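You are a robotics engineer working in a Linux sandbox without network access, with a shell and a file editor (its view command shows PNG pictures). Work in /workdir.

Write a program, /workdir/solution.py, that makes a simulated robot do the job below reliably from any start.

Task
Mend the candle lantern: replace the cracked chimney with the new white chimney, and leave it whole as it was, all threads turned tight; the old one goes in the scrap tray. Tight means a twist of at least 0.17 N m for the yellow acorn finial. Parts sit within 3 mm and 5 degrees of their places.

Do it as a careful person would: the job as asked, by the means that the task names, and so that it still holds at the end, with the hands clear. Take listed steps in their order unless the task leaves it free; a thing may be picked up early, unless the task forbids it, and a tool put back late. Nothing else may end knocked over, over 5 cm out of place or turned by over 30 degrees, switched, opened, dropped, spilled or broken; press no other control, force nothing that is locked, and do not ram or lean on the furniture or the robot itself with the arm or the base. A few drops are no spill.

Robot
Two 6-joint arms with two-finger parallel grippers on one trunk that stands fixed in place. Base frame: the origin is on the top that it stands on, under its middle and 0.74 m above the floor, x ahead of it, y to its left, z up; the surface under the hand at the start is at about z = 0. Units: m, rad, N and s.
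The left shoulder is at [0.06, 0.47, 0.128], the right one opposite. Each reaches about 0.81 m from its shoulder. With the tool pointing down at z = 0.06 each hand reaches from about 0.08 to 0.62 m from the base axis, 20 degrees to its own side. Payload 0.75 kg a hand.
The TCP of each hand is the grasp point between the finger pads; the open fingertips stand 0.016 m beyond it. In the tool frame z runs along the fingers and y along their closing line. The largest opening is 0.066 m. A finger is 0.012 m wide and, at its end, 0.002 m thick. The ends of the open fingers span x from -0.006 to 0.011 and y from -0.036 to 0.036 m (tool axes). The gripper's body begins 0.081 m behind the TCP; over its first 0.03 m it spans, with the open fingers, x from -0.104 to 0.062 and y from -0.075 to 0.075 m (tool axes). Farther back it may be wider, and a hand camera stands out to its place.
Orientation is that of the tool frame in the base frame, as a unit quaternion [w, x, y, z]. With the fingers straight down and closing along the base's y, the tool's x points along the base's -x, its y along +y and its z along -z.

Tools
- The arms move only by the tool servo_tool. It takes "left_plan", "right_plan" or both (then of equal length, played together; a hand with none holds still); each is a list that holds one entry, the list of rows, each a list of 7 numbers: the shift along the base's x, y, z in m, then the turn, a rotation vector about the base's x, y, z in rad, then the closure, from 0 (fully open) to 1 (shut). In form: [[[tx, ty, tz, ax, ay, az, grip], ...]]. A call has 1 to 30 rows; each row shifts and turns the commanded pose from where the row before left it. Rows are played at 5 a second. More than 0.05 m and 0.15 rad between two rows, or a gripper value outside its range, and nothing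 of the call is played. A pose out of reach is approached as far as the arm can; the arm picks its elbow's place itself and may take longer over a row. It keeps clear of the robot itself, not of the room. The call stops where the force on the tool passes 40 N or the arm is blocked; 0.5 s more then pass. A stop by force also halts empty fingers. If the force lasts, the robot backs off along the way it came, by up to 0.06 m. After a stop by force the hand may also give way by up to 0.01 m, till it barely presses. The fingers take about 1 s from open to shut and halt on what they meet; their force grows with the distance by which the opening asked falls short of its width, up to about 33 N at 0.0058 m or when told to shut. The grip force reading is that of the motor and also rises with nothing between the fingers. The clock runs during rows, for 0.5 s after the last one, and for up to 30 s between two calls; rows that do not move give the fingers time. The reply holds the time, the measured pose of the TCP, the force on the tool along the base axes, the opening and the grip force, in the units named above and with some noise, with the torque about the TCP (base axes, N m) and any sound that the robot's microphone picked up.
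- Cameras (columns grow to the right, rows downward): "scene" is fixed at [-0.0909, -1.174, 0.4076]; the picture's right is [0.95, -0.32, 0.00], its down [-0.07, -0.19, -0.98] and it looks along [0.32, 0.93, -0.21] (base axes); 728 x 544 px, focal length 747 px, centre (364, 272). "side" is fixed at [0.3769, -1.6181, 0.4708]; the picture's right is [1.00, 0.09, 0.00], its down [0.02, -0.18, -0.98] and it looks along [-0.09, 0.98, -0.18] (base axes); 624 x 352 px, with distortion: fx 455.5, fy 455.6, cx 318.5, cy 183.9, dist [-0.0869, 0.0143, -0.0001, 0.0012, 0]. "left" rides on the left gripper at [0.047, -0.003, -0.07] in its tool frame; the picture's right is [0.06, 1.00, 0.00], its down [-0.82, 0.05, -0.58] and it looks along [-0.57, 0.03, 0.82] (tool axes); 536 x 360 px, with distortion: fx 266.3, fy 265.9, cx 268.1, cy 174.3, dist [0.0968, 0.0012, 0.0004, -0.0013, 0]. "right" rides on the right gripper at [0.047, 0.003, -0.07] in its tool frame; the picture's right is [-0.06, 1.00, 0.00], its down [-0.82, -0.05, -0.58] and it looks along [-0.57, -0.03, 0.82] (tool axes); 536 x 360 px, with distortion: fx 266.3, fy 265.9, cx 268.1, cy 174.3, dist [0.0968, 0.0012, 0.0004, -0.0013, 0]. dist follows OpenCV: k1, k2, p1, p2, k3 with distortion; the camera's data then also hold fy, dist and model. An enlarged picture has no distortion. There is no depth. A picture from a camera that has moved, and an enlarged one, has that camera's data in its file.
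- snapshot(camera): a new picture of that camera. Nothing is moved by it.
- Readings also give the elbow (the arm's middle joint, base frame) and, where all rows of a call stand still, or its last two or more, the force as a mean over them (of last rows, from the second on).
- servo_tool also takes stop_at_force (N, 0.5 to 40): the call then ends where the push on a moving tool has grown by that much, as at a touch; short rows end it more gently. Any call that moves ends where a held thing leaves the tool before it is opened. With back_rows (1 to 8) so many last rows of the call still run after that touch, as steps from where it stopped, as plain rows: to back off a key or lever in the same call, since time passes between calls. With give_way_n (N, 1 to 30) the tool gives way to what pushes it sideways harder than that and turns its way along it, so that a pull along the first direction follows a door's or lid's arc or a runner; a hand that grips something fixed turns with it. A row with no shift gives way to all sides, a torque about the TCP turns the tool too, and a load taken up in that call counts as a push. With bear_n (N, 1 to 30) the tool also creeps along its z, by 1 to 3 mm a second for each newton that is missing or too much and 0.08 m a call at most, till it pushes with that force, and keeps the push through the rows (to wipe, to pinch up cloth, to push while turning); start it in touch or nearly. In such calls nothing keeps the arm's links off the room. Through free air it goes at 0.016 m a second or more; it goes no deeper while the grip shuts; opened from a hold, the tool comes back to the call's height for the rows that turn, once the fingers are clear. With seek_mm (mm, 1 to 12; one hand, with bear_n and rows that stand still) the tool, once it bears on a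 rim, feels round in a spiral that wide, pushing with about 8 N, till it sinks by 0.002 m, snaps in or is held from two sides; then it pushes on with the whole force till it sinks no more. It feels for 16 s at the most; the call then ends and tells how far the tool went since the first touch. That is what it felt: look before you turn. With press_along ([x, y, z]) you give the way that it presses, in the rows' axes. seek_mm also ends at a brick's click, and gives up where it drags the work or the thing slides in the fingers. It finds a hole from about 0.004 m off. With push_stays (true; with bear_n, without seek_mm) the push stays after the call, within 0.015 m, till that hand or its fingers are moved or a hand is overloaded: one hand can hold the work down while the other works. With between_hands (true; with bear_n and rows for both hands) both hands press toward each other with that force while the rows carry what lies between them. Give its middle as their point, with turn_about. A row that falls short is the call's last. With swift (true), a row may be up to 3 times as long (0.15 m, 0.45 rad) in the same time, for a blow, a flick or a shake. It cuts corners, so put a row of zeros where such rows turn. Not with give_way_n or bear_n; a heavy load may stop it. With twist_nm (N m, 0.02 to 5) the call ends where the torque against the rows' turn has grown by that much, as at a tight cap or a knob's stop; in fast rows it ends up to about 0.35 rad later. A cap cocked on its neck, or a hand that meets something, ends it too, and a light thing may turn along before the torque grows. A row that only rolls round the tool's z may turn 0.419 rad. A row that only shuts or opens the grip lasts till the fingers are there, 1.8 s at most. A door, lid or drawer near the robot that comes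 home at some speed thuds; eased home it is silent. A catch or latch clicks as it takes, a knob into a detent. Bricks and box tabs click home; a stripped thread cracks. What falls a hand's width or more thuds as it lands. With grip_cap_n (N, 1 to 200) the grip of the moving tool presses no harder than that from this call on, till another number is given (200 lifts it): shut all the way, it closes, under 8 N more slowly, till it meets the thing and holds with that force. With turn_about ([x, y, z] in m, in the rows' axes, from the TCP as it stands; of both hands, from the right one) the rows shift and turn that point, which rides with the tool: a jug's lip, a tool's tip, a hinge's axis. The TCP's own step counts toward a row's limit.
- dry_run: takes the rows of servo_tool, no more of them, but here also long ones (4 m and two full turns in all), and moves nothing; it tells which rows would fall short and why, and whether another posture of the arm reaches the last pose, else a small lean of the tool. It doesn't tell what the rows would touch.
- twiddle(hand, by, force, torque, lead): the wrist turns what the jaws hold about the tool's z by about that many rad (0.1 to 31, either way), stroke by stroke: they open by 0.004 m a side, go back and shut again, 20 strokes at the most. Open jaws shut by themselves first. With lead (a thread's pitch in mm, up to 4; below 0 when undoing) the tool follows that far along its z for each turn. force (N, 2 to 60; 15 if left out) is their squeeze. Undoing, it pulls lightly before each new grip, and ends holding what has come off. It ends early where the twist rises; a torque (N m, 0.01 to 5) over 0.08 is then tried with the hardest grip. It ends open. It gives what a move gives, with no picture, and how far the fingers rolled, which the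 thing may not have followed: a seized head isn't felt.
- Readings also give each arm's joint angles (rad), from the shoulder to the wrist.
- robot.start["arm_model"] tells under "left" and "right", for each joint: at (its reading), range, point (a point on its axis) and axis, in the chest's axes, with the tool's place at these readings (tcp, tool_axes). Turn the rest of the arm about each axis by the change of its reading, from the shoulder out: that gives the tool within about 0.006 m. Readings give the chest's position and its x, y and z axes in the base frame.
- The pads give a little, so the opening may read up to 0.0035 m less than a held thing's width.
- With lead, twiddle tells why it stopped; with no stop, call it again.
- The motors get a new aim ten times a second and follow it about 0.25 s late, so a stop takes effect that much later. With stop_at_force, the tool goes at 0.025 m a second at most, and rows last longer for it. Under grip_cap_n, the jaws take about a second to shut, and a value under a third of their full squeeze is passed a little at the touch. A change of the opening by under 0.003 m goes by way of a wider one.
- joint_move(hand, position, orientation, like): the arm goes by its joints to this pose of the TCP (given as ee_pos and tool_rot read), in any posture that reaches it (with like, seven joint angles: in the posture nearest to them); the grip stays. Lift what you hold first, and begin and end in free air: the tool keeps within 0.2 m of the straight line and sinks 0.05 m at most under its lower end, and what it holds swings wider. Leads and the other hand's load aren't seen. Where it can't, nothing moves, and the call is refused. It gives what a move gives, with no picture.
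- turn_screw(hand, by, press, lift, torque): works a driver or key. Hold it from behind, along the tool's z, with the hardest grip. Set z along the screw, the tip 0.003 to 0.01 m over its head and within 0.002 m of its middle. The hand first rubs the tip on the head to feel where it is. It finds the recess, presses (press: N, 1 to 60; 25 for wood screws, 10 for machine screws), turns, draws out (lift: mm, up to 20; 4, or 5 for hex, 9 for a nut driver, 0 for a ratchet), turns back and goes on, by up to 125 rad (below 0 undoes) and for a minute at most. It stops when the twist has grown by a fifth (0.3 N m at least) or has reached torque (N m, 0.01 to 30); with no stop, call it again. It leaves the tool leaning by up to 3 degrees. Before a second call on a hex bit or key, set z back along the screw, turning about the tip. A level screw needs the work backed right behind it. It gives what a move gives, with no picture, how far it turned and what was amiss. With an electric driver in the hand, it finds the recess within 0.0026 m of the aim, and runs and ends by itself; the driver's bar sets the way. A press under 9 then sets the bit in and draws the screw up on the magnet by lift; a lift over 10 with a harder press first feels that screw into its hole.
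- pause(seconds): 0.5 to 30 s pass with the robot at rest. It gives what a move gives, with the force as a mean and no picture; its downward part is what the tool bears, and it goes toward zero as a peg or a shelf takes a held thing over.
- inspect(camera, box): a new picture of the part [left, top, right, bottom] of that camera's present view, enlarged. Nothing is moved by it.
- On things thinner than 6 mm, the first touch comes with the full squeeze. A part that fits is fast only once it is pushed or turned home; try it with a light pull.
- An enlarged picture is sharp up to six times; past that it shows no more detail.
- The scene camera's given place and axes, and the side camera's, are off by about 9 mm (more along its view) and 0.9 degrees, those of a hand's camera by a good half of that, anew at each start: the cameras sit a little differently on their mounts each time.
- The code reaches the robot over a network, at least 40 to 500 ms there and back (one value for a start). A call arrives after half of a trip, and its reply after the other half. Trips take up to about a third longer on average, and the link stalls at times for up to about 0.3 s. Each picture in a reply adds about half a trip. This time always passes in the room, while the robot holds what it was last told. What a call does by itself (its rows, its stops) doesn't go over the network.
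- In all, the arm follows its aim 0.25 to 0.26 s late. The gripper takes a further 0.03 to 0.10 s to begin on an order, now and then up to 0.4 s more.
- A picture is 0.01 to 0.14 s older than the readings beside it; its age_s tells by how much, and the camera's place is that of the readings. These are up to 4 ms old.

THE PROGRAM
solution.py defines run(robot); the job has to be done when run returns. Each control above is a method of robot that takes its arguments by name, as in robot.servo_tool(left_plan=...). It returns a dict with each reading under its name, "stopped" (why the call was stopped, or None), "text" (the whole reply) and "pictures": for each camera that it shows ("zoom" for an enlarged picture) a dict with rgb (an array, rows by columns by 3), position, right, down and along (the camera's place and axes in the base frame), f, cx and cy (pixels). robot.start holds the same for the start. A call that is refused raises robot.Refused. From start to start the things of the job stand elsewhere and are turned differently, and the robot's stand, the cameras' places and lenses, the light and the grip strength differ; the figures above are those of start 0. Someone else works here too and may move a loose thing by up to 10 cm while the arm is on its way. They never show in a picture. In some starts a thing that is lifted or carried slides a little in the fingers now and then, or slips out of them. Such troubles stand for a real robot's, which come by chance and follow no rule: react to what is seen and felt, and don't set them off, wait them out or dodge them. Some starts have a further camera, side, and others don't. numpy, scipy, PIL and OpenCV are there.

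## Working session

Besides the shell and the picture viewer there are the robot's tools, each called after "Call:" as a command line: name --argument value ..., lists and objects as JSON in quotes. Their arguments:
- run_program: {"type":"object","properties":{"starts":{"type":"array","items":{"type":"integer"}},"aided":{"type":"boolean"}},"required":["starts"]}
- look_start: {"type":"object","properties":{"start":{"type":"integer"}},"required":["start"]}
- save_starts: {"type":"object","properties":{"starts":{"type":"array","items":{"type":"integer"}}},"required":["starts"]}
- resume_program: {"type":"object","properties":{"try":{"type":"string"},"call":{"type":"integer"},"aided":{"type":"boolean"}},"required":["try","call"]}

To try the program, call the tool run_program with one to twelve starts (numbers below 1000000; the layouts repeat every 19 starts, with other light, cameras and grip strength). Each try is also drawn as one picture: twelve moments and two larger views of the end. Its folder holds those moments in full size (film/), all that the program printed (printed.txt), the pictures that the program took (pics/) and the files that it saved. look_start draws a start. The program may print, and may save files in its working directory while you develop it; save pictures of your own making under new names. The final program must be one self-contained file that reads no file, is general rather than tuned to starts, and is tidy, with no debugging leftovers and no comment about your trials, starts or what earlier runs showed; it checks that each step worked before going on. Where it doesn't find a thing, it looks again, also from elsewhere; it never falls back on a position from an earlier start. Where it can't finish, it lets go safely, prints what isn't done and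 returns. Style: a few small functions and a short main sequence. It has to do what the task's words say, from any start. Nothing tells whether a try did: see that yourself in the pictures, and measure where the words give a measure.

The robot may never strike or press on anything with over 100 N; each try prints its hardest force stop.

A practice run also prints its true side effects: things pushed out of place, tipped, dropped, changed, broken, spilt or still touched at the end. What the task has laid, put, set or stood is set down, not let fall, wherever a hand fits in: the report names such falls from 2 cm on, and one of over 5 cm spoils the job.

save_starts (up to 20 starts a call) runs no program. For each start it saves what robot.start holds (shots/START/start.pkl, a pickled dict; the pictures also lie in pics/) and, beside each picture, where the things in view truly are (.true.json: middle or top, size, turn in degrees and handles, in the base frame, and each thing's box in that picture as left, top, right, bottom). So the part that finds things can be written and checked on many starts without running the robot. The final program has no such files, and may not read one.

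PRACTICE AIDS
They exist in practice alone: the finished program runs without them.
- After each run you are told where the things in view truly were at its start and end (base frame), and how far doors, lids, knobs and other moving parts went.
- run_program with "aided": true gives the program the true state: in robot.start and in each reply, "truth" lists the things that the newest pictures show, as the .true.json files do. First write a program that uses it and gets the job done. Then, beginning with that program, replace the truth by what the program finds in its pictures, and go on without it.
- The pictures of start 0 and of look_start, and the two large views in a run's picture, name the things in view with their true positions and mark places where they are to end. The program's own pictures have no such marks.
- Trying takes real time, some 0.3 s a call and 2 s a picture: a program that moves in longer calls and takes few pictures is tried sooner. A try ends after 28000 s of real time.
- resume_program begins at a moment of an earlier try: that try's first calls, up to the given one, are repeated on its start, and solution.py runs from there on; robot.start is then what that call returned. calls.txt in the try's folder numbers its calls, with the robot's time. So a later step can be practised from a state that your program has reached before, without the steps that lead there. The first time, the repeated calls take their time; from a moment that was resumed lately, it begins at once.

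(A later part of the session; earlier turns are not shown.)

```bash
cd /workdir && cat job.py
```

```text
# ---------------------------------------------------------------- the things

@dataclass(eq=False)
class Thing:
    name: str
    model: list
    probes: list
    radius: float
    height: float
    hold: float = 0.0           # height of the grasp point above its foot
    width: float = 0.0          # what the fingers close on
    opening: float = WIDEST     # how far they open round it
    cruise: float = 0.19        # height of its foot while it is carried
    round: bool = True
    seat: np.ndarray = None     # its place in the lantern
    fitted: list = None         # its shape as a part of the lantern
    match: float = 0.55         # share of its outline that a picture has to show
    mounted: bool = False
    pose: np.ndarray = None
    turned: float = 0.0         # how far a finial has been turned off
    misses: int = 0             # how often it failed to take its thread
    screwed_down: float = None  # height at which a finial was seen while it was tight

    @property
    def place(self):
        return self.pose[:3, 3]

    @property
    def yaw(self):
        return heading(self.pose[:, 0])

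    def hull(self):
        return lathe([(self.radius * 1000 + 8, z) for z in (0, self.height * 1000)]), self.pose


class Bench:
    """The arms, the things on the table and the free room between them."""

    def __init__(self, robot):
        self.arms = [Arm(robot, 'left'), Arm(robot, 'right')]
        self.lantern = Thing('lantern', [], [], 0.082, 0.229, 0.226, 0.0055, 0.03, 0.012, False)
        self.roof = Thing('roof', ROOF + HOLES, ROOF_PROBES, 0.078, 0.079, 0.076, 0.0055, 0.03, 0.19, False,
                          ROOF_SEAT, ROOF)
        self.old, self.new = (Thing(name, CHIMNEY, CHIMNEY_PROBES, 0.028, 0.124, 0.111, 0.056,
                                    seat=CHIMNEY_SEAT, fitted=SLEEVE) for name in ('cracked chimney', 'white chimney'))
        self.finials = [Thing('finial', FINIAL, FINIAL_PROBES, 0.0125, 0.031, 0.021, 0.0245, 0.036, 0.245,
                              seat=post + ROOF_TOP, fitted=FINIAL) for post in POSTS]
        self.tray = Thing('scrap tray', TRAY, [], 0.1, 0.03, match=0.85)
        self.parts = [self.roof, self.old, self.new, *self.finials]
        self.room, self.home, self.surveys = None, None, 0
        for part in [self.roof, self.old, *self.finials]:
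            self.set_mounted(part, True)

    def set_mounted(self, part, mounted):
        part.mounted = mounted
        self.lantern.model = STAND + [solid for part in self.parts if part.mounted
                                      for solid in shifted(part.fitted, part.seat)]
        self.lantern.probes = [(colour, *np.add(pair, 1000 * ROOF_SEAT))
                               for colour, *pair in ROOF_PROBES] if self.roof.mounted else STAND_PROBES

    def seat(self, part):
        return level(self.lantern.pose) @ frame(part.seat)

    def standing(self, but=None):
        """The known things that stand on the table."""
        busy = [but, *(arm.load for arm in self.arms)]
        return [thing for thing in [self.lantern, self.tray, *self.parts]
                if thing.pose is not None and not thing.mounted and thing not in busy]

    def arm_for(self, *places):
        """The arm that best reaches all these places; the other one gets out of its way."""
        return self.alone(min(self.arms, key=lambda arm: max(arm.distance(place) for place in places)))

    def alone(self, arm):
        for other in self.arms:
            if other is not arm:
                other.travel(resting(other))
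        return arm


# ---------------------------------------------------------------- looking

STANDING = [0.01, 0.01, 0.003, 0.006, 0.006, 0.1]
VIEWS = ((0.06, 0), (0.14, 0.3), (0.14, -0.3), (-0.03, 0.15), (0.2, 0))


def stance(arm, degrees, radius, height, facing=None):
    """Tool pose at a bearing inward from straight ahead and a radius from the shoulder."""
    place = arm.shoulder * [1, 1, 0] + around(radius, arm.sense * degrees, height)
    return downward(place, arm.sense * np.radians(degrees if facing is None else facing))


def resting(arm):
    return stance(arm, 0, 0.25, 0.31)


def viewpoint(arm, place, back=0.06, swing=0.0, height=CRUISE):
    """Tool pose that faces a place from nearer the shoulder, swung aside round it."""
    radius = np.clip(arm.distance(place) - back, 0.24, 0.46)
    spot = arm.shoulder * [1, 1, 0] + radius * unit(arm.bearing(place) + arm.sense * swing) + [0, 0, height]
    facing = heading(place - spot) if norm((place - spot)[:2]) > 0.04 else arm.bearing(place)
    return downward(spot, facing)


def sweep(arm, turn):
    """Wide views of the table, which also show where the camera sits on the hand."""
    pictures = []
    for degrees, facing in ((0, 100), (10, 10), (45, 45), (80, 80)):
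        arm.travel(stance(arm, degrees + turn, 0.24 + abs(turn) / 300, 0.30, facing + turn))
        pictures.append(arm.look())
    if arm.find_mount(pictures) < 0.7:
        raise Trouble(f'the {arm.name} camera does not show its fingers clearly')
    for picture in pictures:
        arm.place_camera(picture)
    return pictures


def whole_lantern(picture, lantern):
    """For each of its three ways round, the lantern's best pose in a picture and how well it matches."""
    def refit(guess):
        return fit(picture, lantern.model, guess, [0.02] * 3 + [0.06, 0.06, 0.2], 18)
    guesses = likely_poses(picture, WHOLE_PROBES, CELLS[::2, ::2].reshape(-1, 3), np.radians(np.arange(0, 120, 12)), 2)
    pose, quality = best(map(refit, guesses))
    return [refit(pose @ upright([0, 0, 0], turn * 2 * np.pi / 3)) for turn in range(3)] if quality > 0.5 else []


def survey(bench):
    """Look over the table with both hands, calibrate them on the lantern and map the free room."""
    lantern, pictures, sightings = bench.lantern, [], []
    turn, bench.surveys = (0, -12, 12)[bench.surveys % 3], bench.surveys + 1
    for arm in bench.arms:
        arm.restart(arm.posture(resting(arm)))
    for arm in bench.arms:
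        pictures += [(arm, picture) for picture in sweep(bench.alone(arm), turn)]
    found = [pair for _, picture in pictures for pair in whole_lantern(picture, lantern)]
    if not found:
        raise Trouble('the lantern is not to be seen')
    lantern.pose = best(found)[0]
    for arm in bench.arms[::-1]:
        for back, swing, height in ((0.05, 0, 0.27), (0.11, 0.1, 0.29), (0.11, -0.35, 0.28)):
            bench.alone(arm).travel(viewpoint(arm, lantern.place, back, swing + turn / 150, height))
            picture = arm.look()
            pictures.append((arm, picture))
            found = whole_lantern(picture, lantern)
            if found:
                sightings.append((arm, picture, found))
    calibrate(bench, sightings)
    for arm, picture in pictures:
        arm.place_camera(picture)
    chart(bench, [picture for _, picture in pictures])


def calibrate(bench, sightings):
    def nearest(found, yaw):
        return min(found, key=lambda pair: abs(wrap(heading(pair[0][:, 0]) - yaw)))
    if any(sum(seen[0] is arm for seen in sightings) < 2 for arm in bench.arms):
        raise Trouble('the lantern was not seen well enough')
    yaw = max((heading(pose[:, 0]) for pose, _ in sightings[0][2]),
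              key=lambda yaw: sum(nearest(found, yaw)[1] for _, _, found in sightings))
    relative = [(arm, picture.angles, inv(picture.pose) @ nearest(found, yaw)[0]) for arm, picture, found in sightings]
    bench.lantern.pose, miss = find_offsets(bench.arms, relative, upright(bench.lantern.place, yaw))
    if miss > 8:
        raise Trouble('the views of the lantern disagree')


def chart(bench, pictures):
    """Find the white chimney, the tray and the free room in the survey's pictures."""
    places = CELLS[away_from(bench.lantern.place) > 0.1][::2]
    found = [fit(picture, CHIMNEY, guess, [0.01, 0.01, 0.002, 0.004, 0.004, 0.1])
             for picture in pictures for guess in likely_poses(picture, CHIMNEY_PROBES, places, count=1)]
    pose, quality = best(found)
    if quality < 0.6:
        raise Trouble('the white chimney is not to be seen')
    bench.new.pose = upright(pose[:3, 3] * [1, 1, 0])
    light, colour = top_view(pictures, [bench.lantern.hull(), bench.new.hull()])
    bench.tray.pose = tray_pose(light, colour, True)
    if bench.tray.pose is None:
        raise Trouble('the scrap tray is not to be seen')
    for thing in (bench.lantern, bench.new):
        covered = away_from(thing.place) < thing.radius + 0.03
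        light[covered] = colour[covered] = 0
    bench.room = free_room(light, colour)


def away_from(place):
    return norm((CELLS - place)[..., :2], axis=-1)


def guesses(bench, picture, thing, others):
    """Poses near a thing's last place at which the picture may show it."""
    near = away_from(thing.place) < 0.15
    if thing is bench.tray:
        pose = tray_pose(*top_view([picture], [other.hull() for other in others]), near)
        return [] if pose is None else [pose]
    for other in others:
        near &= away_from(other.place) > other.radius + thing.radius - 0.005
    turns = [0] if thing.round else np.radians([0, -20, 20, -40, 40])
    return [upright(guess[:3, 3], thing.yaw + turn)
            for guess in likely_poses(picture, thing.probes, CELLS[near]) for turn in turns]


def recognise(bench, picture, thing):
    """Find a thing in a picture: where it was, or else anywhere near. True if it is found."""
    others = [other for other in bench.standing(thing) if other is not bench.tray]
    blockers = [(solid, other.pose) for other in others for solid in other.model]
    pose, quality = fit(picture, thing.model, level(thing.pose), STANDING, 12, blockers)
    if quality < thing.match:
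        found = [fit(picture, thing.model, guess, STANDING, 12, blockers)
                 for guess in guesses(bench, picture, thing, others)]
        pose, quality = best(found)
    if quality >= thing.match:
        thing.pose = pose
    return quality >= thing.match


def level(pose):
    return upright(pose[:3, 3], heading(pose[:, 0]))


def locate(bench, arm, thing):
    """Look for a thing from above its last place, then from other sides."""
    if not arm.load:
        arm.open_wide()
    for back, swing in VIEWS:
        view = viewpoint(arm, thing.place, back, swing)
        if arm.load and arm.load.radius > 0.02:
            spot = viewpoint(arm, thing.place, back / 2, -0.3 if swing <= 0 else 0.3)[:3, 3]
            view = downward(spot, arm.bearing(spot))
        arm.travel(level(view @ arm.grip) if arm.load else view)
        if recognise(bench, arm.look(), thing):
            return
    raise Trouble(f'the {thing.name} is not to be seen')


def refine(arm, thing):
    """Measure a thing anew from close by."""
    picture = arm.look()
    for reach in (12, 28):
        pose, quality = fit(picture, thing.model, level(thing.pose), [0.004, 0.004, 0.003, 0.005, 0.005, 0.05], reach)
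        if quality >= thing.match:
            thing.pose = pose
            return
    raise Trouble(f'the {thing.name} is not where it was')


def measure_grip(arm):
    """See how the load lies in the fingers."""
    picture, thing = arm.look(), arm.load
    arm.place_camera(picture)
    pivot = frame([0, 0, thing.hold])
    model, prior = shifted(thing.model, -pivot[:3, 3]), arm.held() @ pivot
    sway = 0.003 if thing.model is FINIAL else 0.1      # a finial's outline hardly shows how it leans
    spread = [0.003, 0.003, 0.01, sway, sway, 1e-4 if thing.round else 0.05]
    pose, quality = best(fit(picture, model, raised(prior, -slide), spread, 18) for slide in (0, 0.006, 0.012))
    if quality < 0.5:
        raise Trouble(f'the {thing.name} does not lie in the fingers as it should')
    arm.grip = inv(arm.tool()) @ pose @ inv(pivot)


def check_grip(arm):
    """A part that is to go into the lantern has to sit well in the fingers."""
    measure_grip(arm)
    if inv(arm.grip)[2, 3] > arm.load.hold + 0.005:
        raise Trouble(f'the {arm.load.name} has slid in the fingers')


# ---------------------------------------------------------------- picking and placing

def grip_for(bench, arm, part):
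    """The tool's pose in a part's frame: across the ring or between the posts, leaning as reach needs."""
    seat = bench.seat(part) if part.seat is not None else part.pose
    away = arm.bearing(seat[:3, 3]) - heading(seat[:, 0])
    first, step, draw = ((away, 1, 0) if part.model is FINIAL else
                         (np.pi / 6, np.pi / 3, 0.06) if part.model is CHIMNEY else (0, np.pi, 0.03))
    yaw = first + step * np.round((away - first) / step)
    for lean in np.radians(np.arange(0, 21 if part.round else 37, 2)):
        hold = downward([0, 0, part.hold], yaw, lean) @ frame([-0.003 * (not part.round), 0, 0])
        if part.model is FINIAL or all(arm.reaches(pose @ hold) for pose in (raised(seat, draw), raised(part.pose, 0.02))):
            break
    return hold


def hover(arm, thing, hold):
    """Bring the open fingers just above a thing that was seen a moment ago."""
    above = thing.height - thing.hold + 0.024
    arm.travel(level(thing.pose) @ hold)
    arm.move(arm.eased(raised(level(thing.pose) @ hold, above)))
    refine(arm, thing)
    arm.set_opening(thing.opening)
    arm.settle(arm.eased(raised(level(thing.pose) @ hold, above)), 0.002)


def grasp(arm, thing, hold):
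    hover(arm, thing, hold)
    arm.settle(level(thing.pose) @ hold, 0.001)
    close_on(arm, thing)


def close_on(arm, thing):
    if abs(arm.set_opening(0) - thing.width) > 0.004:
        arm.set_opening(thing.opening)
        raise Trouble(f'the fingers missed the {thing.name}')
    arm.load, arm.grip = thing, inv(arm.tool()) @ thing.pose


def pick(bench, arm, part):
    """Take a part from its seat or from the table, and lift it clear."""
    locate(bench, arm, bench.lantern if part.mounted else part)
    seat = bench.seat(part)
    if part.mounted:
        part.pose = seat
    elif part.round:
        part.pose = upright(part.place, heading(seat[:, 0]) + arm.bearing(part.place) - arm.bearing(seat[:3, 3]))
    grasp(arm, part, grip_for(bench, arm, part))
    arm.move(arm.eased(raised(arm.held(), 0.025)), 0.005)
    bench.set_mounted(part, False)
    arm.rise(part.cruise)


def descend(arm, goal, within):
    """Bring the load down to a pose in short steps, so that the joints' friction acts one way only."""
    for _ in range(6):
        arm.settle(arm.eased(raised(goal, 0.009)), 0.0015, 3)
        for by in (0.006, 0.003, 0):
            arm.move(arm.eased(raised(goal, by)))
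        if norm((goal - arm.held())[:2, 3]) < within:
            return


def lower(arm, goal, start, within=None):
    """Lower the load on a pose till it rests. Gives how much higher than that pose it stands."""
    if within:
        descend(arm, raised(goal, start), within)
    supports = []
    for aimed in np.arange(start - 0.004, -0.025, -0.004):
        arm.move(arm.eased(raised(goal, aimed)), free=False)
        height = arm.held()[2, 3] - goal[2, 3]
< truncated lines 340-341 >
...ight > aimed + 0.002 and supports[-1] > supports[0] + 6):
            return height
    raise Trouble(f'the {arm.load.name} found nothing to stand on')


def release(arm):
    arm.let_go()
    arm.rise(CRUISE)


def set_down(arm, goal):
    arm.travel(goal)
    arm.move(arm.eased(raised(goal, 0.04)))
    measure_grip(arm)
    if lower(arm, goal, 0.008, 0.003) > 0.007:
        raise Trouble(f'something is in the way of the {arm.load.name}')
    release(arm)


def free_place(bench, arm, part):
    """The best place on the table for a part and for the hand round it, and how good it is."""
    ahead = 0.33 if part.model is FINIAL else 0.48
    margins = [bench.room - max(part.radius + 0.015, 0.06), away_from(0) - 0.15, ahead - CELLS[..., 0],
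               0.14 - abs(arm.distance(CELLS) - 0.39)]
    for other in bench.standing(part):
        beside = 0.115 if other.height > part.hold + 0.06 else max(part.radius + 0.015, 0.035)
        margins.append(away_from(other.place) - other.radius - beside)
    if part.model is FINIAL and bench.roof.mounted:
        margins.append(away_from(free_place(bench, roof_arm(bench), bench.roof)[0]) - 0.11)
    merit = np.minimum(np.min(margins, 0), 0.015) - 0.02 * away_from(bench.lantern.place)
    return CELLS[np.unravel_index(merit.argmax(), merit.shape)], merit.max()


def roof_arm(bench):
    """The arm that reaches the lantern's ring and has room to lay the roof aside."""
    def merit(arm):
        return free_place(bench, arm, bench.roof)[1] - 0.25 * max(arm.distance(bench.lantern.place) - 0.49, 0)
    return max(bench.arms, key=merit)


def park(bench, arm):
    """Stand the load on a free place; a place where that fails is not tried again."""
    place, merit = free_place(bench, arm, arm.load)
    if merit < -0.03:
        raise Trouble(f'there is no room for the {arm.load.name}')
    askew = 0 if arm.load.round else heading(-arm.tool()[:, 0]) - arm.bearing(arm.tool()[:3, 3])
    try:
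        set_down(arm, arm.turned(place, arm.bearing(place) + askew))
    except Trouble:
        bench.room = np.minimum(bench.room, away_from(place) + 0.03)
        raise


# ---------------------------------------------------------------- the lantern as a whole

def carry_lantern(bench, goal):
    """Lift the whole lantern by its ring, just clear of the table, and stand it at a pose nearby."""
    lantern = bench.lantern
    arm = bench.arm_for(lantern.place, goal[:3, 3])
    locate(bench, arm, lantern)
    grasp(arm, lantern, grip_for(bench, arm, lantern))
    arm.settle(arm.eased(raised(level(lantern.pose), lantern.cruise)), 0.004)
    arm.move(arm.eased(raised(goal, lantern.cruise)), 0.008)
    lower(arm, goal, lantern.cruise)
    release(arm)
    locate(bench, arm, lantern)
    if norm((lantern.place - goal[:3, 3])[:2]) > 0.012:
        raise Trouble('the lantern did not come to its place')


def draw_near(bench):
    """If a finial is too far off for a hand to turn it from straight above, bring the lantern nearer."""
    def farthest(places):
        posts = apply(upright([0, 0, 0], lantern.yaw), POSTS)
        return np.max([np.min([arm.distance(places + post) for arm in bench.arms], 0) for post in posts], 0)
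    lantern = bench.lantern
    locate(bench, bench.arm_for(lantern.place), lantern)
    if farthest(lantern.place) > 0.522:
        bench.home = lantern.pose if bench.home is None else bench.home
        margin = np.min([bench.room - 0.095, away_from(bench.new.place) - 0.135, away_from(0) - 0.16], 0)
        cost = away_from(lantern.place) + 3 * np.maximum(farthest(CELLS) - 0.508, 0) + 6 * np.maximum(-margin, 0)
        carry_lantern(bench, upright(CELLS[np.unravel_index(cost.argmin(), cost.shape)], lantern.yaw))


def put_back(bench):
    if bench.home is not None and norm((bench.home - bench.lantern.pose)[:2, 3]) > 0.025:
        carry_lantern(bench, upright(bench.home[:3, 3] * [1, 1, 0], heading(bench.home[:, 0])))


# ---------------------------------------------------------------- threads

STROKE, PITCH = 5.8, 0.00125
THREAD, TURNS = 0.007, 6.2      # how far a finial rises and turns till it is free
TURNING, WINDING = 0.026, 0.038     # least heights over the roof at which the shut and the open hand clear the ring
DEEP = 0.022                    # height of a firm hold, for which the fingers have to stand clear of the ring
FIRMEST = 0.3                   # the most twist in N m that the wrist puts on a finial, its own friction included


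def wind(arm, ahead):
    """Turn the wrist till it has that angle to go, screwing on, to the middle of its range."""
    arm.roll(-ahead - arm.sense * (arm.aim[5] + arm.offsets[5]))


def regrip(arm, finial, ahead, hold=None):
    """Open, wind the wrist back above the finial, centre the fingers on it and close. Gives how far it is undone."""
    if arm.load:
        arm.let_go()
    arm.move(frame(finial.place + [0, 0, WINDING] - arm.tool()[:3, 3]) @ arm.tool())
    wind(arm, ahead)
    refine(arm, finial)
    if finial.screwed_down is None:
        finial.screwed_down = finial.place[2]
    undone = finial.place[2] - finial.screwed_down
    hold = hold or max(finial.hold, TURNING - undone)
    arm.settle(downward(finial.place + [0, 0, hold], arm.bearing(finial.place) + ahead), 0.001)
    close_on(arm, finial)
    return undone


def bear_down(arm, depth, anchor):
    """Press on the finial so that the lantern does not turn along, and check its creep from the anchor."""
    back = np.clip(anchor - arm.held()[:3, 3], -0.002, 0.002)
    arm.move(frame([*back[:2], -depth]) @ arm.tool(), free=False)


def go_to_finial(bench, finial):
    arm = bench.arm_for(bench.seat(finial)[:3, 3])
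    locate(bench, arm, bench.lantern)
    undone = 0 if finial.screwed_down is None else np.clip(finial.place[2] - finial.screwed_down, 0, THREAD)
    finial.pose = raised(bench.seat(finial), undone)
    hover(arm, finial, grip_for(bench, arm, finial))
    return arm


def comes_off(bench, arm, finial):
    """Raise the finial a little. True if the roof stays behind; otherwise it is lowered again."""
    start, drift = arm.tool(), (arm.held() - bench.seat(finial))[:3, 3] * [1, 1, 0]
    arm.move(raised(start, 0.014), 0.004, free=False)
    picture, prior = arm.look(), frame(drift) @ level(bench.lantern.pose)
    shape = shifted(STAND + shifted(ROOF, ROOF_SEAT), -finial.seat)
    fits = [fit(picture, shape, prior @ frame(finial.seat), [0.004, 0.004, 0.01, 0.06, 0.06, 0.15], 18,
                start=raised(prior, by) @ frame(finial.seat)) for by in (0, 0.006, 0.012)]
    pose, quality = best(fits)
    if quality < 0.4 or arm.held()[2, 3] - pose[2, 3] < THREAD + 0.005:
        arm.move(start, 0.004, free=False)
        return False
    bench.lantern.pose = level(pose) @ frame(-finial.seat)
    bench.set_mounted(finial, False)
    return True


def unscrew(bench, finial):
    """Turn a finial off, bearing on it all the while, and stand it on the table."""
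    if not finial.mounted:
        return
    arm = go_to_finial(bench, finial)
    anchor = finial.place
    for _ in range(12):
        undone = regrip(arm, finial, -STROKE / 2)
        bear_down(arm, 0.001 if finial.turned else 0.006, anchor)
        arm.roll(-STROKE, PITCH)
        finial.turned += STROKE / (2 * np.pi)
        if finial.turned > TURNS and undone > THREAD - 1.5 * PITCH and comes_off(bench, arm, finial):
            return park(bench, arm)
    raise Trouble('the finial does not come off')


def sight_stud(arm, place, facing):
    """Where a stud stands, measured with the finial held beside it."""
    arm.settle(arm.eased(arm.turned(place + 0.018 * unit(facing) + [0, 0, 0.021], facing)), 0.002)
    check_grip(arm)
    picture, steps = arm.look(), np.arange(-3, 4) * 0.0025
    fits = [fit(picture, STUD, frame(place), [0.004, 0.004, 0.0005, 0.003, 0.003, 0.001], 5, start=frame(place + [x, y, 0]))
            for x in steps for y in steps]
    pose, quality = best(fits)
    if quality < 0.55:
        raise Trouble('a stud is not to be seen')
    return np.r_[pose[:2, 3], place[2]]


def first_turn(bench, arm, finial, goal):
    """Stand the finial lightly on its stud and turn it once. True if that drew it down or made it fast."""
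    descend(arm, raised(goal, THREAD + 0.004), 0.0005)
    for height in (THREAD, THREAD - 0.004):
        arm.move(arm.eased(raised(goal, height)), free=False)
    before = arm.held()[:3, 3]
    bench.set_mounted(finial, True)
    if norm((before - goal[:3, 3])[:2]) < 0.001 and abs(before[2] - goal[2, 3] - THREAD) < 0.003:
        jammed = arm.roll(STROKE, 0, twist_nm=0.1)
        moved = arm.held()[:3, 3] - before
        if not jammed and moved[2] < -0.0008 and norm(moved[:2]) < 0.002:
            return True
    return not comes_off(bench, arm, finial)


def start_thread(bench, finial):
    """Fetch a finial and start it on its stud; after two misses, aim a little to one side or another."""
    arm = bench.arm_for(bench.seat(finial)[:3, 3], finial.place)
    pick(bench, arm, finial)
    check_grip(arm)
    locate(bench, arm, bench.lantern)
    place = np.r_[bench.seat(finial)[:2, 3], finial.screwed_down]
    facing = arm.bearing(place) + STROKE / 2
    arm.travel(arm.turned(place, arm.bearing(place)))
    arm.move(arm.eased(raised(level(arm.held()), place[2] + 0.025 - arm.held()[2, 3])))
    wind(arm, STROKE / 2)
    aside = 0.0007 * unit(facing + 2.1 * (finial.misses - 2)) * (finial.misses >= 2)
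    if not first_turn(bench, arm, finial, arm.turned(sight_stud(arm, place, facing) + aside, facing)):
        finial.misses += 1
        raise Trouble('the finial did not go on its stud')
    return arm


def screw_on(bench, finial):
    arm = go_to_finial(bench, finial) if finial.mounted else start_thread(bench, finial)
    anchor = finial.place if arm.load is None else arm.held()[:3, 3]
    for _ in range(10):
        undone = regrip(arm, finial, STROKE / 2)
        last = undone < 2 * PITCH
        bear_down(arm, 0.004 if last else 0.001, anchor)
        if arm.roll(STROKE, -PITCH, 0.1 if last else 0.4, twist_nm=0.1):
            return tighten(bench, arm, finial, anchor)
    raise Trouble('the finial does not take its thread')


def tighten(bench, arm, finial, anchor):
    """Take a firm hold, with the fingers side-on to the ring, and turn in small steps till the twist is there."""
    side_on = wrap(2 * (heading(bench.seat(bench.roof)[:3, 3] - bench.seat(finial)[:3, 3]) - arm.bearing(anchor))) / 2
    efforts = []
    for enough in (FIRMEST, 0.22, 0.205):
        if regrip(arm, finial, side_on + 0.35, DEEP) > 0.002:
            raise Trouble('the finial is stuck above the roof')
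        arm.press(8)
        for _ in range(14):
            arm.roll(0.05)
            efforts.append(arm.effort())
            if efforts[-1] > FIRMEST:
                break
        if max(efforts) > enough:
            return release(arm)
    raise Trouble('the finial does not get tight')


# ---------------------------------------------------------------- roof and chimneys

def take_roof_off(bench):
    if bench.roof.mounted:
        arm = bench.alone(roof_arm(bench))
        pick(bench, arm, bench.roof)
        measure_grip(arm)
        park(bench, arm)


def in_tray(bench, arm):
    locate(bench, arm, bench.old)
    locate(bench, arm, bench.tray)
    return (abs(apply(inv(bench.tray.pose), bench.old.place)[:2]) < [0.04, 0.06]).all()


def scrap_old_chimney(bench):
    old, tray = bench.old, bench.tray
    arm = bench.arm_for(tray.place)
    if old.mounted or not in_tray(bench, arm):
        locate(bench, arm, tray)
        pick(bench, arm, old)
        measure_grip(arm)
        set_down(arm, arm.turned(tray.place + [0, 0, 0.004], arm.bearing(tray.place)))
        if not in_tray(bench, arm):
            raise Trouble('the cracked chimney is not in the tray')


def seat_new_chimney(bench):
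    new = bench.new
    arm = bench.arm_for(bench.lantern.place, new.place)
    pick(bench, arm, new)
    check_grip(arm)
    locate(bench, arm, bench.lantern)
    arm.travel(bench.seat(new))
    for height in (0.155, 0.08, 0.025):
        arm.settle(arm.eased(raised(bench.seat(new), height)), 0.002)
    measure_grip(arm)
    refine(arm, bench.lantern)
    if lower(arm, bench.seat(new), 0.013, 0.001) > 0.005:
        raise Trouble('the white chimney does not go into its seat')
    bench.set_mounted(new, True)
    release(arm)


def put_roof_on(bench):
    roof, lantern = bench.roof, bench.lantern
    arm = bench.arm_for(lantern.place, roof.place)
    locate(bench, arm, lantern)
    above = raised(bench.seat(roof), 0.025) @ grip_for(bench, arm, roof)
    arm.travel(above)
    arm.move(arm.eased(above))
    refine(arm, lantern)
    goal = bench.seat(roof)
    pick(bench, arm, roof)
    check_grip(arm)
    locate(bench, arm, lantern)
    if norm((lantern.place - goal[:3, 3])[:2]) > 0.01:
        raise Trouble('the lantern has moved')
    arm.travel(goal)
    measure_grip(arm)
    for miss in [0, *(0.002 * unit(angle) for angle in np.arange(6) * np.pi / 3)]:
        if lower(arm, frame(np.zeros(3) + miss) @ goal, 0.024, 0.0007) < 0.004:
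            bench.set_mounted(roof, True)
            return release(arm)
    raise Trouble('the roof does not go over its studs')


# ---------------------------------------------------------------- the job

def last_look(bench):
    """Make sure that the cracked chimney is still in the tray and the lantern stands whole."""
    scrap_old_chimney(bench)
    locate(bench, bench.arm_for(bench.lantern.place), bench.lantern)


def note_fall(bench, part):
    """A part that was lost in the air is looked for below: in its seat, or on the table."""
    if norm((part.place - bench.seat(part)[:3, 3])[:2]) < 0.02:
        bench.set_mounted(part, True)
    else:
        part.pose = upright(part.place * [1, 1, 0], part.yaw)


def clear_hands(bench):
    """Stand what the hands hold on the table, or leave it on the lantern, and lift them."""
    for arm in bench.arms:
        for _ in range(4):
            with suppress(Trouble):
                if arm.load in bench.parts and not arm.load.mounted:
                    arm.rise(arm.load.cruise)
                    park(bench, arm)
        with suppress(Trouble):
            if arm.load and not arm.load.mounted:
                below = level(arm.held())
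                lower(arm, raised(below, -below[2, 3]), below[2, 3] + 0.002)
        with suppress(Trouble):
            release(arm) if arm.load else arm.rise(CRUISE)
    for part in bench.standing():
        if part in bench.parts and part.place[2] > 0.012:
            note_fall(bench, part)


def persist(bench, step, *parts):
    """Do a step; where it goes wrong, clear the hands and do it again."""
    for tries_left in range(6, -1, -1):
        try:
            return step(bench, *parts)
        except Trouble as trouble:
            print(f'{step.__name__}: {trouble}')
            clear_hands(bench)
            if not tries_left:
                raise
```

```bash
cd /workdir && cat main.py && cat dev.py && cat exp.py && cat mk.sh lg.sh tr.sh && ls
```

```text
def run(robot):
    bench = Bench(robot)
    steps = [(survey,), (draw_near,), *((unscrew, finial) for finial in bench.finials),
             (take_roof_off,), (scrap_old_chimney,), (seat_new_chimney,), (put_roof_on,),
             *((screw_on, finial) for finial in bench.finials), (put_back,), (last_look,)]
    with suppress(Trouble):
        while steps:
            persist(bench, *steps[0])
            steps.pop(0)
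    for arm in bench.arms:
        with suppress(Trouble):
            arm.travel(resting(arm))
    print('Not done: ' + ', '.join(step[0].__name__ for step in steps) if steps else 'The lantern is mended.')

# ---- dev helpers
import pickle, time, sys, os, traceback
np.set_printoptions(precision=4,suppress=True,linewidth=200)
LOG=open('log.txt','w')
def say(*a): print(*a,file=LOG,flush=True)
class Rec:
    def __init__(s,robot): s.r=robot; s.start=robot.start; s.Refused=robot.Refused; s.truth=robot.start.get('truth'); s.n=0; s.np=0; s.t=0
    def __getattr__(s,name):
        def f(**k):
            t=time.time(); r=getattr(s.r,name)(**k); s.n+=1; s.t=r.get('clock',s.t)
            if r.get('pictures'):
                s.truth=r.get('truth')
                with open('truth.txt','a') as ft: print(s.n,s.t,[(t['name'],t['centre'],t['tilt'],t['yaw']) for t in s.truth or [] if 'centre' in t],file=ft)
            if name not in('snapshot','inspect','dry_run'):
                h=k.get('hand') or ('left' if 'left_plan' in k else 'right')
                extra={a:b for a,b in k.items() if not a.endswith('_plan') and a not in('hand','position','orientation','like')}
                say(f'        [{s.n}] {name[:5]} {h[0]} t={r["clock"]}',extra or '','p',r[h+'_ee_pos'],'q',r[h+'_joint angles'][3:4]+r[h+'_joint angles'][5:],'F',r[h+'_contact_force'],'Tz',r[h+'_wrist_torque'][2],'w',r[h+'_grip_width'],r[h+'_grip_force'],('STOP '+r['stopped']) if r['stopped'] else ('STOP '+r['text'][r['text'].index('out of reach'):][:150] if 'out of reach' in r['text'] else ''),r.get('sound') or '')
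            return r
        return f
def show(pose):
    return 'p%s tilt%s yaw%.1f'%((pose[:3,3]*1e3).round(1),np.degrees(pose[:2,2]).round(1),np.degrees(heading(pose[:,0])))
def brief(x):
    if isinstance(x,(Thing,Arm)): return x.name
    if isinstance(x,np.ndarray) and x.shape==(4,4): return show(x)
    if isinstance(x,np.ndarray) and x.size<7: return str((x*1e3).round(1))
    if isinstance(x,(float,np.floating)): return '%.4f'%x
    if isinstance(x,(int,bool,np.bool_,str)): return str(x)
    if isinstance(x,tuple): return '('+', '.join(map(brief,x))+')'
    return ''
G={'depth':0,'robot':None}
NAMES={'lantern':'black candle lantern','roof':'round lantern roof','finial':'yellow acorn finial'}
def truth_of(thing):
    T=[t for t in (G['robot'].truth or []) if t['name']==NAMES.get(thing.name,thing.name) and 'centre' in t]
    if not T or thing.pose is None: return ''
    t=min(T,key=lambda t:norm(np.array(t['centre'][:2])-thing.place[:2]))
    return 'TRUE %s z%s tilt%s yaw%s'%(t['centre'][:2],t['foot_top_z'][0],t['tilt'],t['yaw'])
def traced(f,name):
    def g(*a,**k):
        pad='  '*G['depth']; say(pad+'>',name,*map(brief,a),'t=%s n=%d'%(G['robot'].t,G['robot'].n)); G['depth']+=1
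        try: r=f(*a,**k)
        except Trouble as e: say(pad+'!',name,'TROUBLE',e); raise
        finally: G['depth']-=1
        extra=[show(x.pose)+' '+truth_of(x) for x in a if isinstance(x,Thing) and x.pose is not None and name in('recognise','refine','recognise_tray')]
        if name=='descend': extra=[str(((a[1]-a[0].held())[:3,3]*1e3).round(1))]
        if name=='measure_grip': extra=['held',show(a[0].held()),'intool',show(frame(turn=[0,np.pi,0])@a[0].grip)]; a[0].load.pose=a[0].held(); extra.append(truth_of(a[0].load))
        if r is not None or extra: say(pad+'<',name,brief(r),*extra)
        return r
    g.__name__=name
    return g
_fit=fit
def fit(*a,**k):
    r=_fit(*a,**k)
    if a[1] is STUD: return r
    say('        fit q=%.2f'%r[1],show(r[0]),'pic',getattr(a[0],'n','')); return r
_look=Arm.look
def look(self,*a,**k):
    p=_look(self,*a,**k); p.n=G['robot'].n
    os.makedirs('looks',exist_ok=True)
    pickle.dump(dict(rgb=p.rgb.astype(np.uint8),focal=p.focal,centre=p.centre,dist=p.dist,pose=p.pose,tool=self.tool(),opening=p.opening,arm=self.name,load=self.load and self.load.name,grip=self.grip,truth=G['robot'].truth,angles=p.angles),open(f'looks/{p.n:04d}.pkl','wb'))
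    return p
Arm.look=look
for _n in 'note_fall comes_off sight_stud recognise_tray carry_lantern draw_near put_back go_to_finial lift_off start_thread take_roof_off scrap_old_chimney seat_new_chimney put_roof_on clear_hands survey calibrate chart recognise locate refine measure_grip hover grasp first_turn descend close_on check_grip pick lower set_down park regrip unscrew find_offsets tray_pose grip_for screw_on tighten mount seat_roof seat_chimney scrap shift_lantern locate_tray check_whole stand_up'.split():
    if _n in globals(): globals()[_n]=traced(globals()[_n],_n)
_play=Arm.play
def play(self,path,**k):
    try: return _play(self,path,**k)
    finally:
        with open('plays.txt','a') as f: print(G['robot'].n,int(self.name=='left'),int(bool(self.load)),*np.r_[self.aim,self.angles(),self.droop,self.chain(self.angles())[1].T@np.r_[self.reading('contact_force'),self.reading('wrist_torque')]].round(5),file=f)
        if G.get('trail'):
            tau=self.chain(self.angles())[1].T@np.r_[self.reading('contact_force'),self.reading('wrist_torque')]
            say('           trail',((self.aim-self.angles())*1e3).round(1),'slack',(self.droop*1e3).round(0),'tau',tau.round(2))
Arm.play=play
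_move=Arm.move
def move(self,goal,*a,**k):
    q0=self.angles(); w=self.posture(goal)-self.offsets-q0; sl=self.droop.copy(); aim=self.aim.copy()
    _move(self,goal,*a,**k)
    with open('moves.txt','a') as f: print(G['robot'].n,int(self.name=='left'),int(bool(self.load)),int(G.get('settling',0)),*np.r_[q0,w,sl,self.angles()-q0,self.aim-aim].round(5),file=f)
Arm.move=move
_settle=Arm.settle
def settle(self,goal,*a,**k):
    n=G['robot'].n; G['settling']=1; r=_settle(self,goal,*a,**k); G['settling']=0; say('      settle',r,G['robot'].n-n,(gap(goal,self.tool())*1e3).round(1)); return r
Arm.settle=settle
_support=Arm.support
def support(self):
    r=_support(self); say('          support %.1f z %.1f'%(r,self.held()[2,3]*1e3)); return r
Arm.support=support
def checkpoint(robot,name,obj):
    import types; m=types.ModuleType(__name__); m.__dict__.update(globals()); sys.modules[__name__]=m
    class P(pickle.Pickler):
        def persistent_id(s,o):
            if o is robot: return 'robot'
            for k in('SLEEVE','STAND_PROBES','TRAY','FINIAL','ROOF','CHIMNEY','STAND','FINIAL_PROBES','ROOF_PROBES','CHIMNEY_PROBES','WHOLE_PROBES'):
                if o is globals()[k]: return k
    with open(f'ck_{name}.pkl','wb') as f: P(f).dump((robot.n,obj))
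    say('CHECKPOINT',name,robot.n)
def restore(robot,path):
    class U(pickle.Unpickler):
        def persistent_load(s,o): return robot if o=='robot' else globals()[o]
        def find_class(s,m,n): return globals()[n] if n in globals() and not m.startswith(('numpy','scipy')) else super().find_class(m,n)
    robot.n,obj=U(open(path,'rb')).load()
    for a in obj.arms:
        if not hasattr(a,'droop'): a.droop=a.aim-a.angles()-a.slack
    return obj
def steps(b):
    return [(survey,),(draw_near,),*((unscrew,f) for f in b.finials),(take_roof_off,),(scrap_old_chimney,),(seat_new_chimney,),(put_roof_on,),*((screw_on,f) for f in b.finials),(put_back,),(last_look,)]
RESUME=None
def run(robot):
    robot=G['robot']=Rec(robot); first=0
    if RESUME: b=restore(robot,'/workdir/runs/%s/ck_%d.pkl'%RESUME); first=RESUME[1]+1
    else: b=Bench(robot)
    try:
        for k,step in list(enumerate(steps(b)))[first:]:
            persist(b,*step); checkpoint(robot,str(k),b)
        for a in b.arms: a.travel(resting(a))
    except Exception: say(traceback.format_exc()); print(traceback.format_exc()[-300:])
cd /workdir; cat core.py job.py dev.py exp.py > solution.py; python3 -m pyflakes solution.py 2>/dev/null | head; python3 -c "import ast;ast.parse(open('solution.py').read())"
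# lg.sh RUN FROM TO : log lines between call numbers
python3 - "$@" <<'P'
import sys,re
run,a,b=sys.argv[1],int(sys.argv[2]),int(sys.argv[3]); quiet=len(sys.argv)>4; n=0
for l in open(f'/workdir/runs/{run}/log.txt'):
    m=re.match(r'\s*\[(\d+)\]',l)
    if m: n=int(m[1])
    if a<=n<=b:
        if quiet and (m or 'fit q' in l or 'grip_for' in l or 'support' in l): continue
        if re.match(r'\s*> (refine|recognise|grip_for|close_on|measure_grip)',l): continue
        l=re.sub(r' t=[\d.]+','',l.rstrip()); l=l.replace('servo ','').replace('the commanded pose is now the measured one','')
        l=re.sub(r' q \[[^\]]*, ([^\],]*)\]',r' r\1',l); l=re.sub(r'^\s+',lambda m:' '*(len(m[0])//2),l)
        print(l[:210])
P
# tr.sh RUN K BEFORE AFTER: log round the K-th trouble
n=$(python3 - "$1" "$2" <<'P'
import sys,re
n=0;k=0
for l in open(f'/workdir/runs/{sys.argv[1]}/log.txt'):
    m=re.match(r'\s*\[(\d+)\]',l)
    if m: n=int(m[1])
    if l.startswith('!'):
        k+=1
        if k==int(sys.argv[2]): print(n); break
P
)
sh lg.sh $1 $((n-$3)) $((n+$4)) | cut -c1-165
base.py
cal.pkl
core.py
core_v1.py
core_v2.py
core_v3.py
core_v4.py
core_v5.py
core_v6.py
core_v7.py
dev.py
exp.py
exp_clear.py
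exp_curve.py
exp_deep.py
exp_main.py
exp_settle.py
exp_threads.py
exp_tight.py
exp_touch.py
job.py
job_v2.py
job_v3.py
job_v4.py
job_v5.py
job_v6.py
job_v7.py
kin.py
lg.sh
main.py
mk.sh
mont.py
off.py
pics
plot.py
prof.py
r.py
runs
shots
solution.py
start0
t1.py
t10.py
t11.py
t12.py
t13.py
t14.py
t15.py
t16.py
t17.py
t18.py
t19.py
t2.py
t20.py
t21.py
t22.py
t23.py
t24.py
t25.py
t26.py
t27.py
t28.py
t29.py
t3.py
t30.py
t31.py
t32.py
t33.py
t34.py
t35.py
t36.py
t37.py
t38.py
t39.py
t4.py
t40.py
t41.py
t42.py
t43.py
t44.py
t45.py
t46.py
t47.py
t48.py
t49.py
t5.py
t50.py
t51.py
t52.py
t53.py
t54.py
t6.py
t7.py
t8.py
t9.py
tl.py
tr.sh
v
vis.py
```

```bash
cd /workdir && ls runs | tail -25 && cat t50.py && python3 t50.py 044 | cut -c1-220 && sed -n 333,345p job.py
```

```text
041_start57
041_start58
041_start59
041_start60
041_start61
042_start60
042_start64
042_start65
042_start68
042_start69
042_start70
043_start60
043_start63
043_start64
043_start68
044_start76
044_start77
044_start78
044_start79
044_start80
044_start81
044_start82
044_start83
044_start84
044_start85
import sys,glob,ast,re,numpy as np
for r in sorted(sum((glob.glob('runs/%s_*'%p) for p in sys.argv[1:]),[])):
    L=[];F=None
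    for l in open(r+'/truth.txt'):
        T=ast.literal_eval(l[l.index('['):]); x=[t for t in T if t[0]=='black candle lantern']
        if x: L.append(x[0])
    y=np.array([t[3] for t in L]); p=np.array([t[1] for t in L])
    tr=[l.strip() for l in open(r+'/printed.txt')]
    print(r[5:],'dyaw %d (range %d..%d) shift %.0f'%(y[-1]-y[0],y.min()-y[0],y.max()-y[0],1e3*np.linalg.norm((p[-1]-p[0])[:2])),tr)
044_start76 dyaw -11 (range -11..4) shift 49 ['screw_on: the finial did not go on its stud', 'screw_on: the finial did not go on its stud', 'screw_on: a stud is not to be seen', 'screw_on: a stud is not to be seen', 'scr
044_start77 dyaw 0 (range -41..4) shift 2 []
044_start78 dyaw -16 (range -16..1) shift 21 ['screw_on: the finial did not go on its stud']
044_start79 dyaw -19 (range -19..3) shift 24 ['screw_on: the finial did not go on its stud', 'screw_on: the finial did not go on its stud', 'screw_on: a stud is not to be seen', 'screw_on: a stud is not to be seen']
044_start80 dyaw -8 (range -8..2) shift 14 []
044_start81 dyaw -11 (range -11..3) shift 18 ['screw_on: the left arm did not get through a move: stopped in row 4 (left hand): the force on the tool passed its limit at 44 N (the readings are from after the stop); the c
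044_start82 dyaw -7 (range -7..4) shift 9 []
044_start83 dyaw -16 (range -16..3) shift 12 ['screw_on: a stud is not to be seen']
044_start84 dyaw -11 (range -11..5) shift 13 []
044_start85 dyaw 0 (range -7..4) shift 4 ['put_roof_on: the roof is not where it was', 'screw_on: the finial did not go on its stud', 'screw_on: the finial did not go on its stud', 'screw_on: the finial did not go on its
    """Lower the load on a pose till it rests. Gives how much higher than that pose it stands."""
    if within:
        descend(arm, raised(goal, start), within)
    supports = []
    for aimed in np.arange(start - 0.004, -0.025, -0.004):
        arm.move(arm.eased(raised(goal, aimed)), free=False)
        height = arm.held()[2, 3] - goal[2, 3]
        supports.append(arm.support())
        if height > aimed + 0.009 or (height > aimed + 0.002 and supports[-1] > supports[0] + 6):
            return height
    raise Trouble(f'the {arm.load.name} found nothing to stand on')
```

```bash
cd /workdir && grep -n "STOP" runs/044_start81/log.txt | cut -c1-260 | head; grep -n "^!" runs/044_start81/log.txt; grep -n "> set_down\|> park" runs/044_start81/log.txt
```

```text
1055:        [526] servo l t=997.7  p [0.1327, 0.2247, 0.062] q [2.367, 0.925, 0.012] F [-1.4, 2.0, 3.8] Tz -0.05 w 0.0359 0.1 STOP stopped in row 4 (left hand): the force on the tool passed its limit at 44 N (the readings are from after the stop); the command
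1708:        [870] servo l t=1641.8 {'twist_nm': 0.1} p [0.2575, 0.0445, 0.1879] q [1.175, 1.576, -0.363] F [-1.0, 3.1, -2.8] Tz -0.23 w 0.0235 32.8 STOP stopped in row 4 (left hand): the torque grew by the amount asked; the commanded pose is now the measured 
2071:        [1127] servo l t=1998.1 {'twist_nm': 0.1} p [0.1811, 0.1131, 0.1857] q [1.639, 1.433, -0.058] F [1.5, -3.3, 2.9] Tz -0.15 w 0.0235 33.3 STOP stopped in row 30 (left hand): the torque grew by the amount asked; the commanded pose is now the measured
2400:        [1369] servo l t=2331.9 {'twist_nm': 0.1} p [0.1555, 0.0045, 0.1866] q [1.14, 1.587, -0.375] F [-0.2, 4.0, 1.2] Tz -0.18 w 0.0236 33.0 STOP stopped in row 4 (left hand): the torque grew by the amount asked; the commanded pose is now the measured o
1061:! screw_on TROUBLE the left arm did not get through a move: stopped in row 4 (left hand): the force on the tool passed its limit at 44 N (the readings are from after the stop); the commanded pose is now the measured one
1153:! screw_on TROUBLE the finial did not go on its stud
1279:! screw_on TROUBLE the finial did not go on its stud
1395:! screw_on TROUBLE the finial did not go on its stud
1508:! screw_on TROUBLE the finial did not go on its stud
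327:  > park  left t=275.9 n=132
328:    > set_down left p[132. 240.   0.] tilt[ 0. -0.] yaw-105.0 t=275.9 n=132
491:  > park  left t=439.0 n=223
492:    > set_down left p[108. 248.   0.] tilt[ 0. -0.] yaw-104.8 t=439.0 n=223
661:  > park  left t=612.1 n=320
662:    > set_down left p[ 32. 196.   0.] tilt[ 0. -0.] yaw-118.1 t=612.1 n=320
734:  > park  right t=694.7 n=360
735:    > set_down right p[ 440. -324.    0.] tilt[0. 0.] yaw-149.9 t=694.7 n=360
805:  > set_down right p[ 281.5 -185.5    4.7] tilt[ 0. -0.] yaw-97.8 t=760.2 n=395
1156:  > park  left t=1086.8 n=575
1157:    > set_down left p[ 24. 148.   0.] tilt[ 0. -0.] yaw-125.1 t=1086.8 n=575
1282:  > park  left t=1207.4 n=642
1283:    > set_down left p[ 80. 208.   0.] tilt[ 0. -0.] yaw-112.8 t=1207.4 n=642
1398:  > park  left t=1317.8 n=701
1399:    > set_down left p[ 24. 148.   0.] tilt[ 0. -0.] yaw-125.4 t=1317.8 n=701
1511:  > park  left t=1423.5 n=758
1512:    > set_down left p[ 80. 208.   0.] tilt[ 0. -0.] yaw-112.5 t=1423.5 n=758
```

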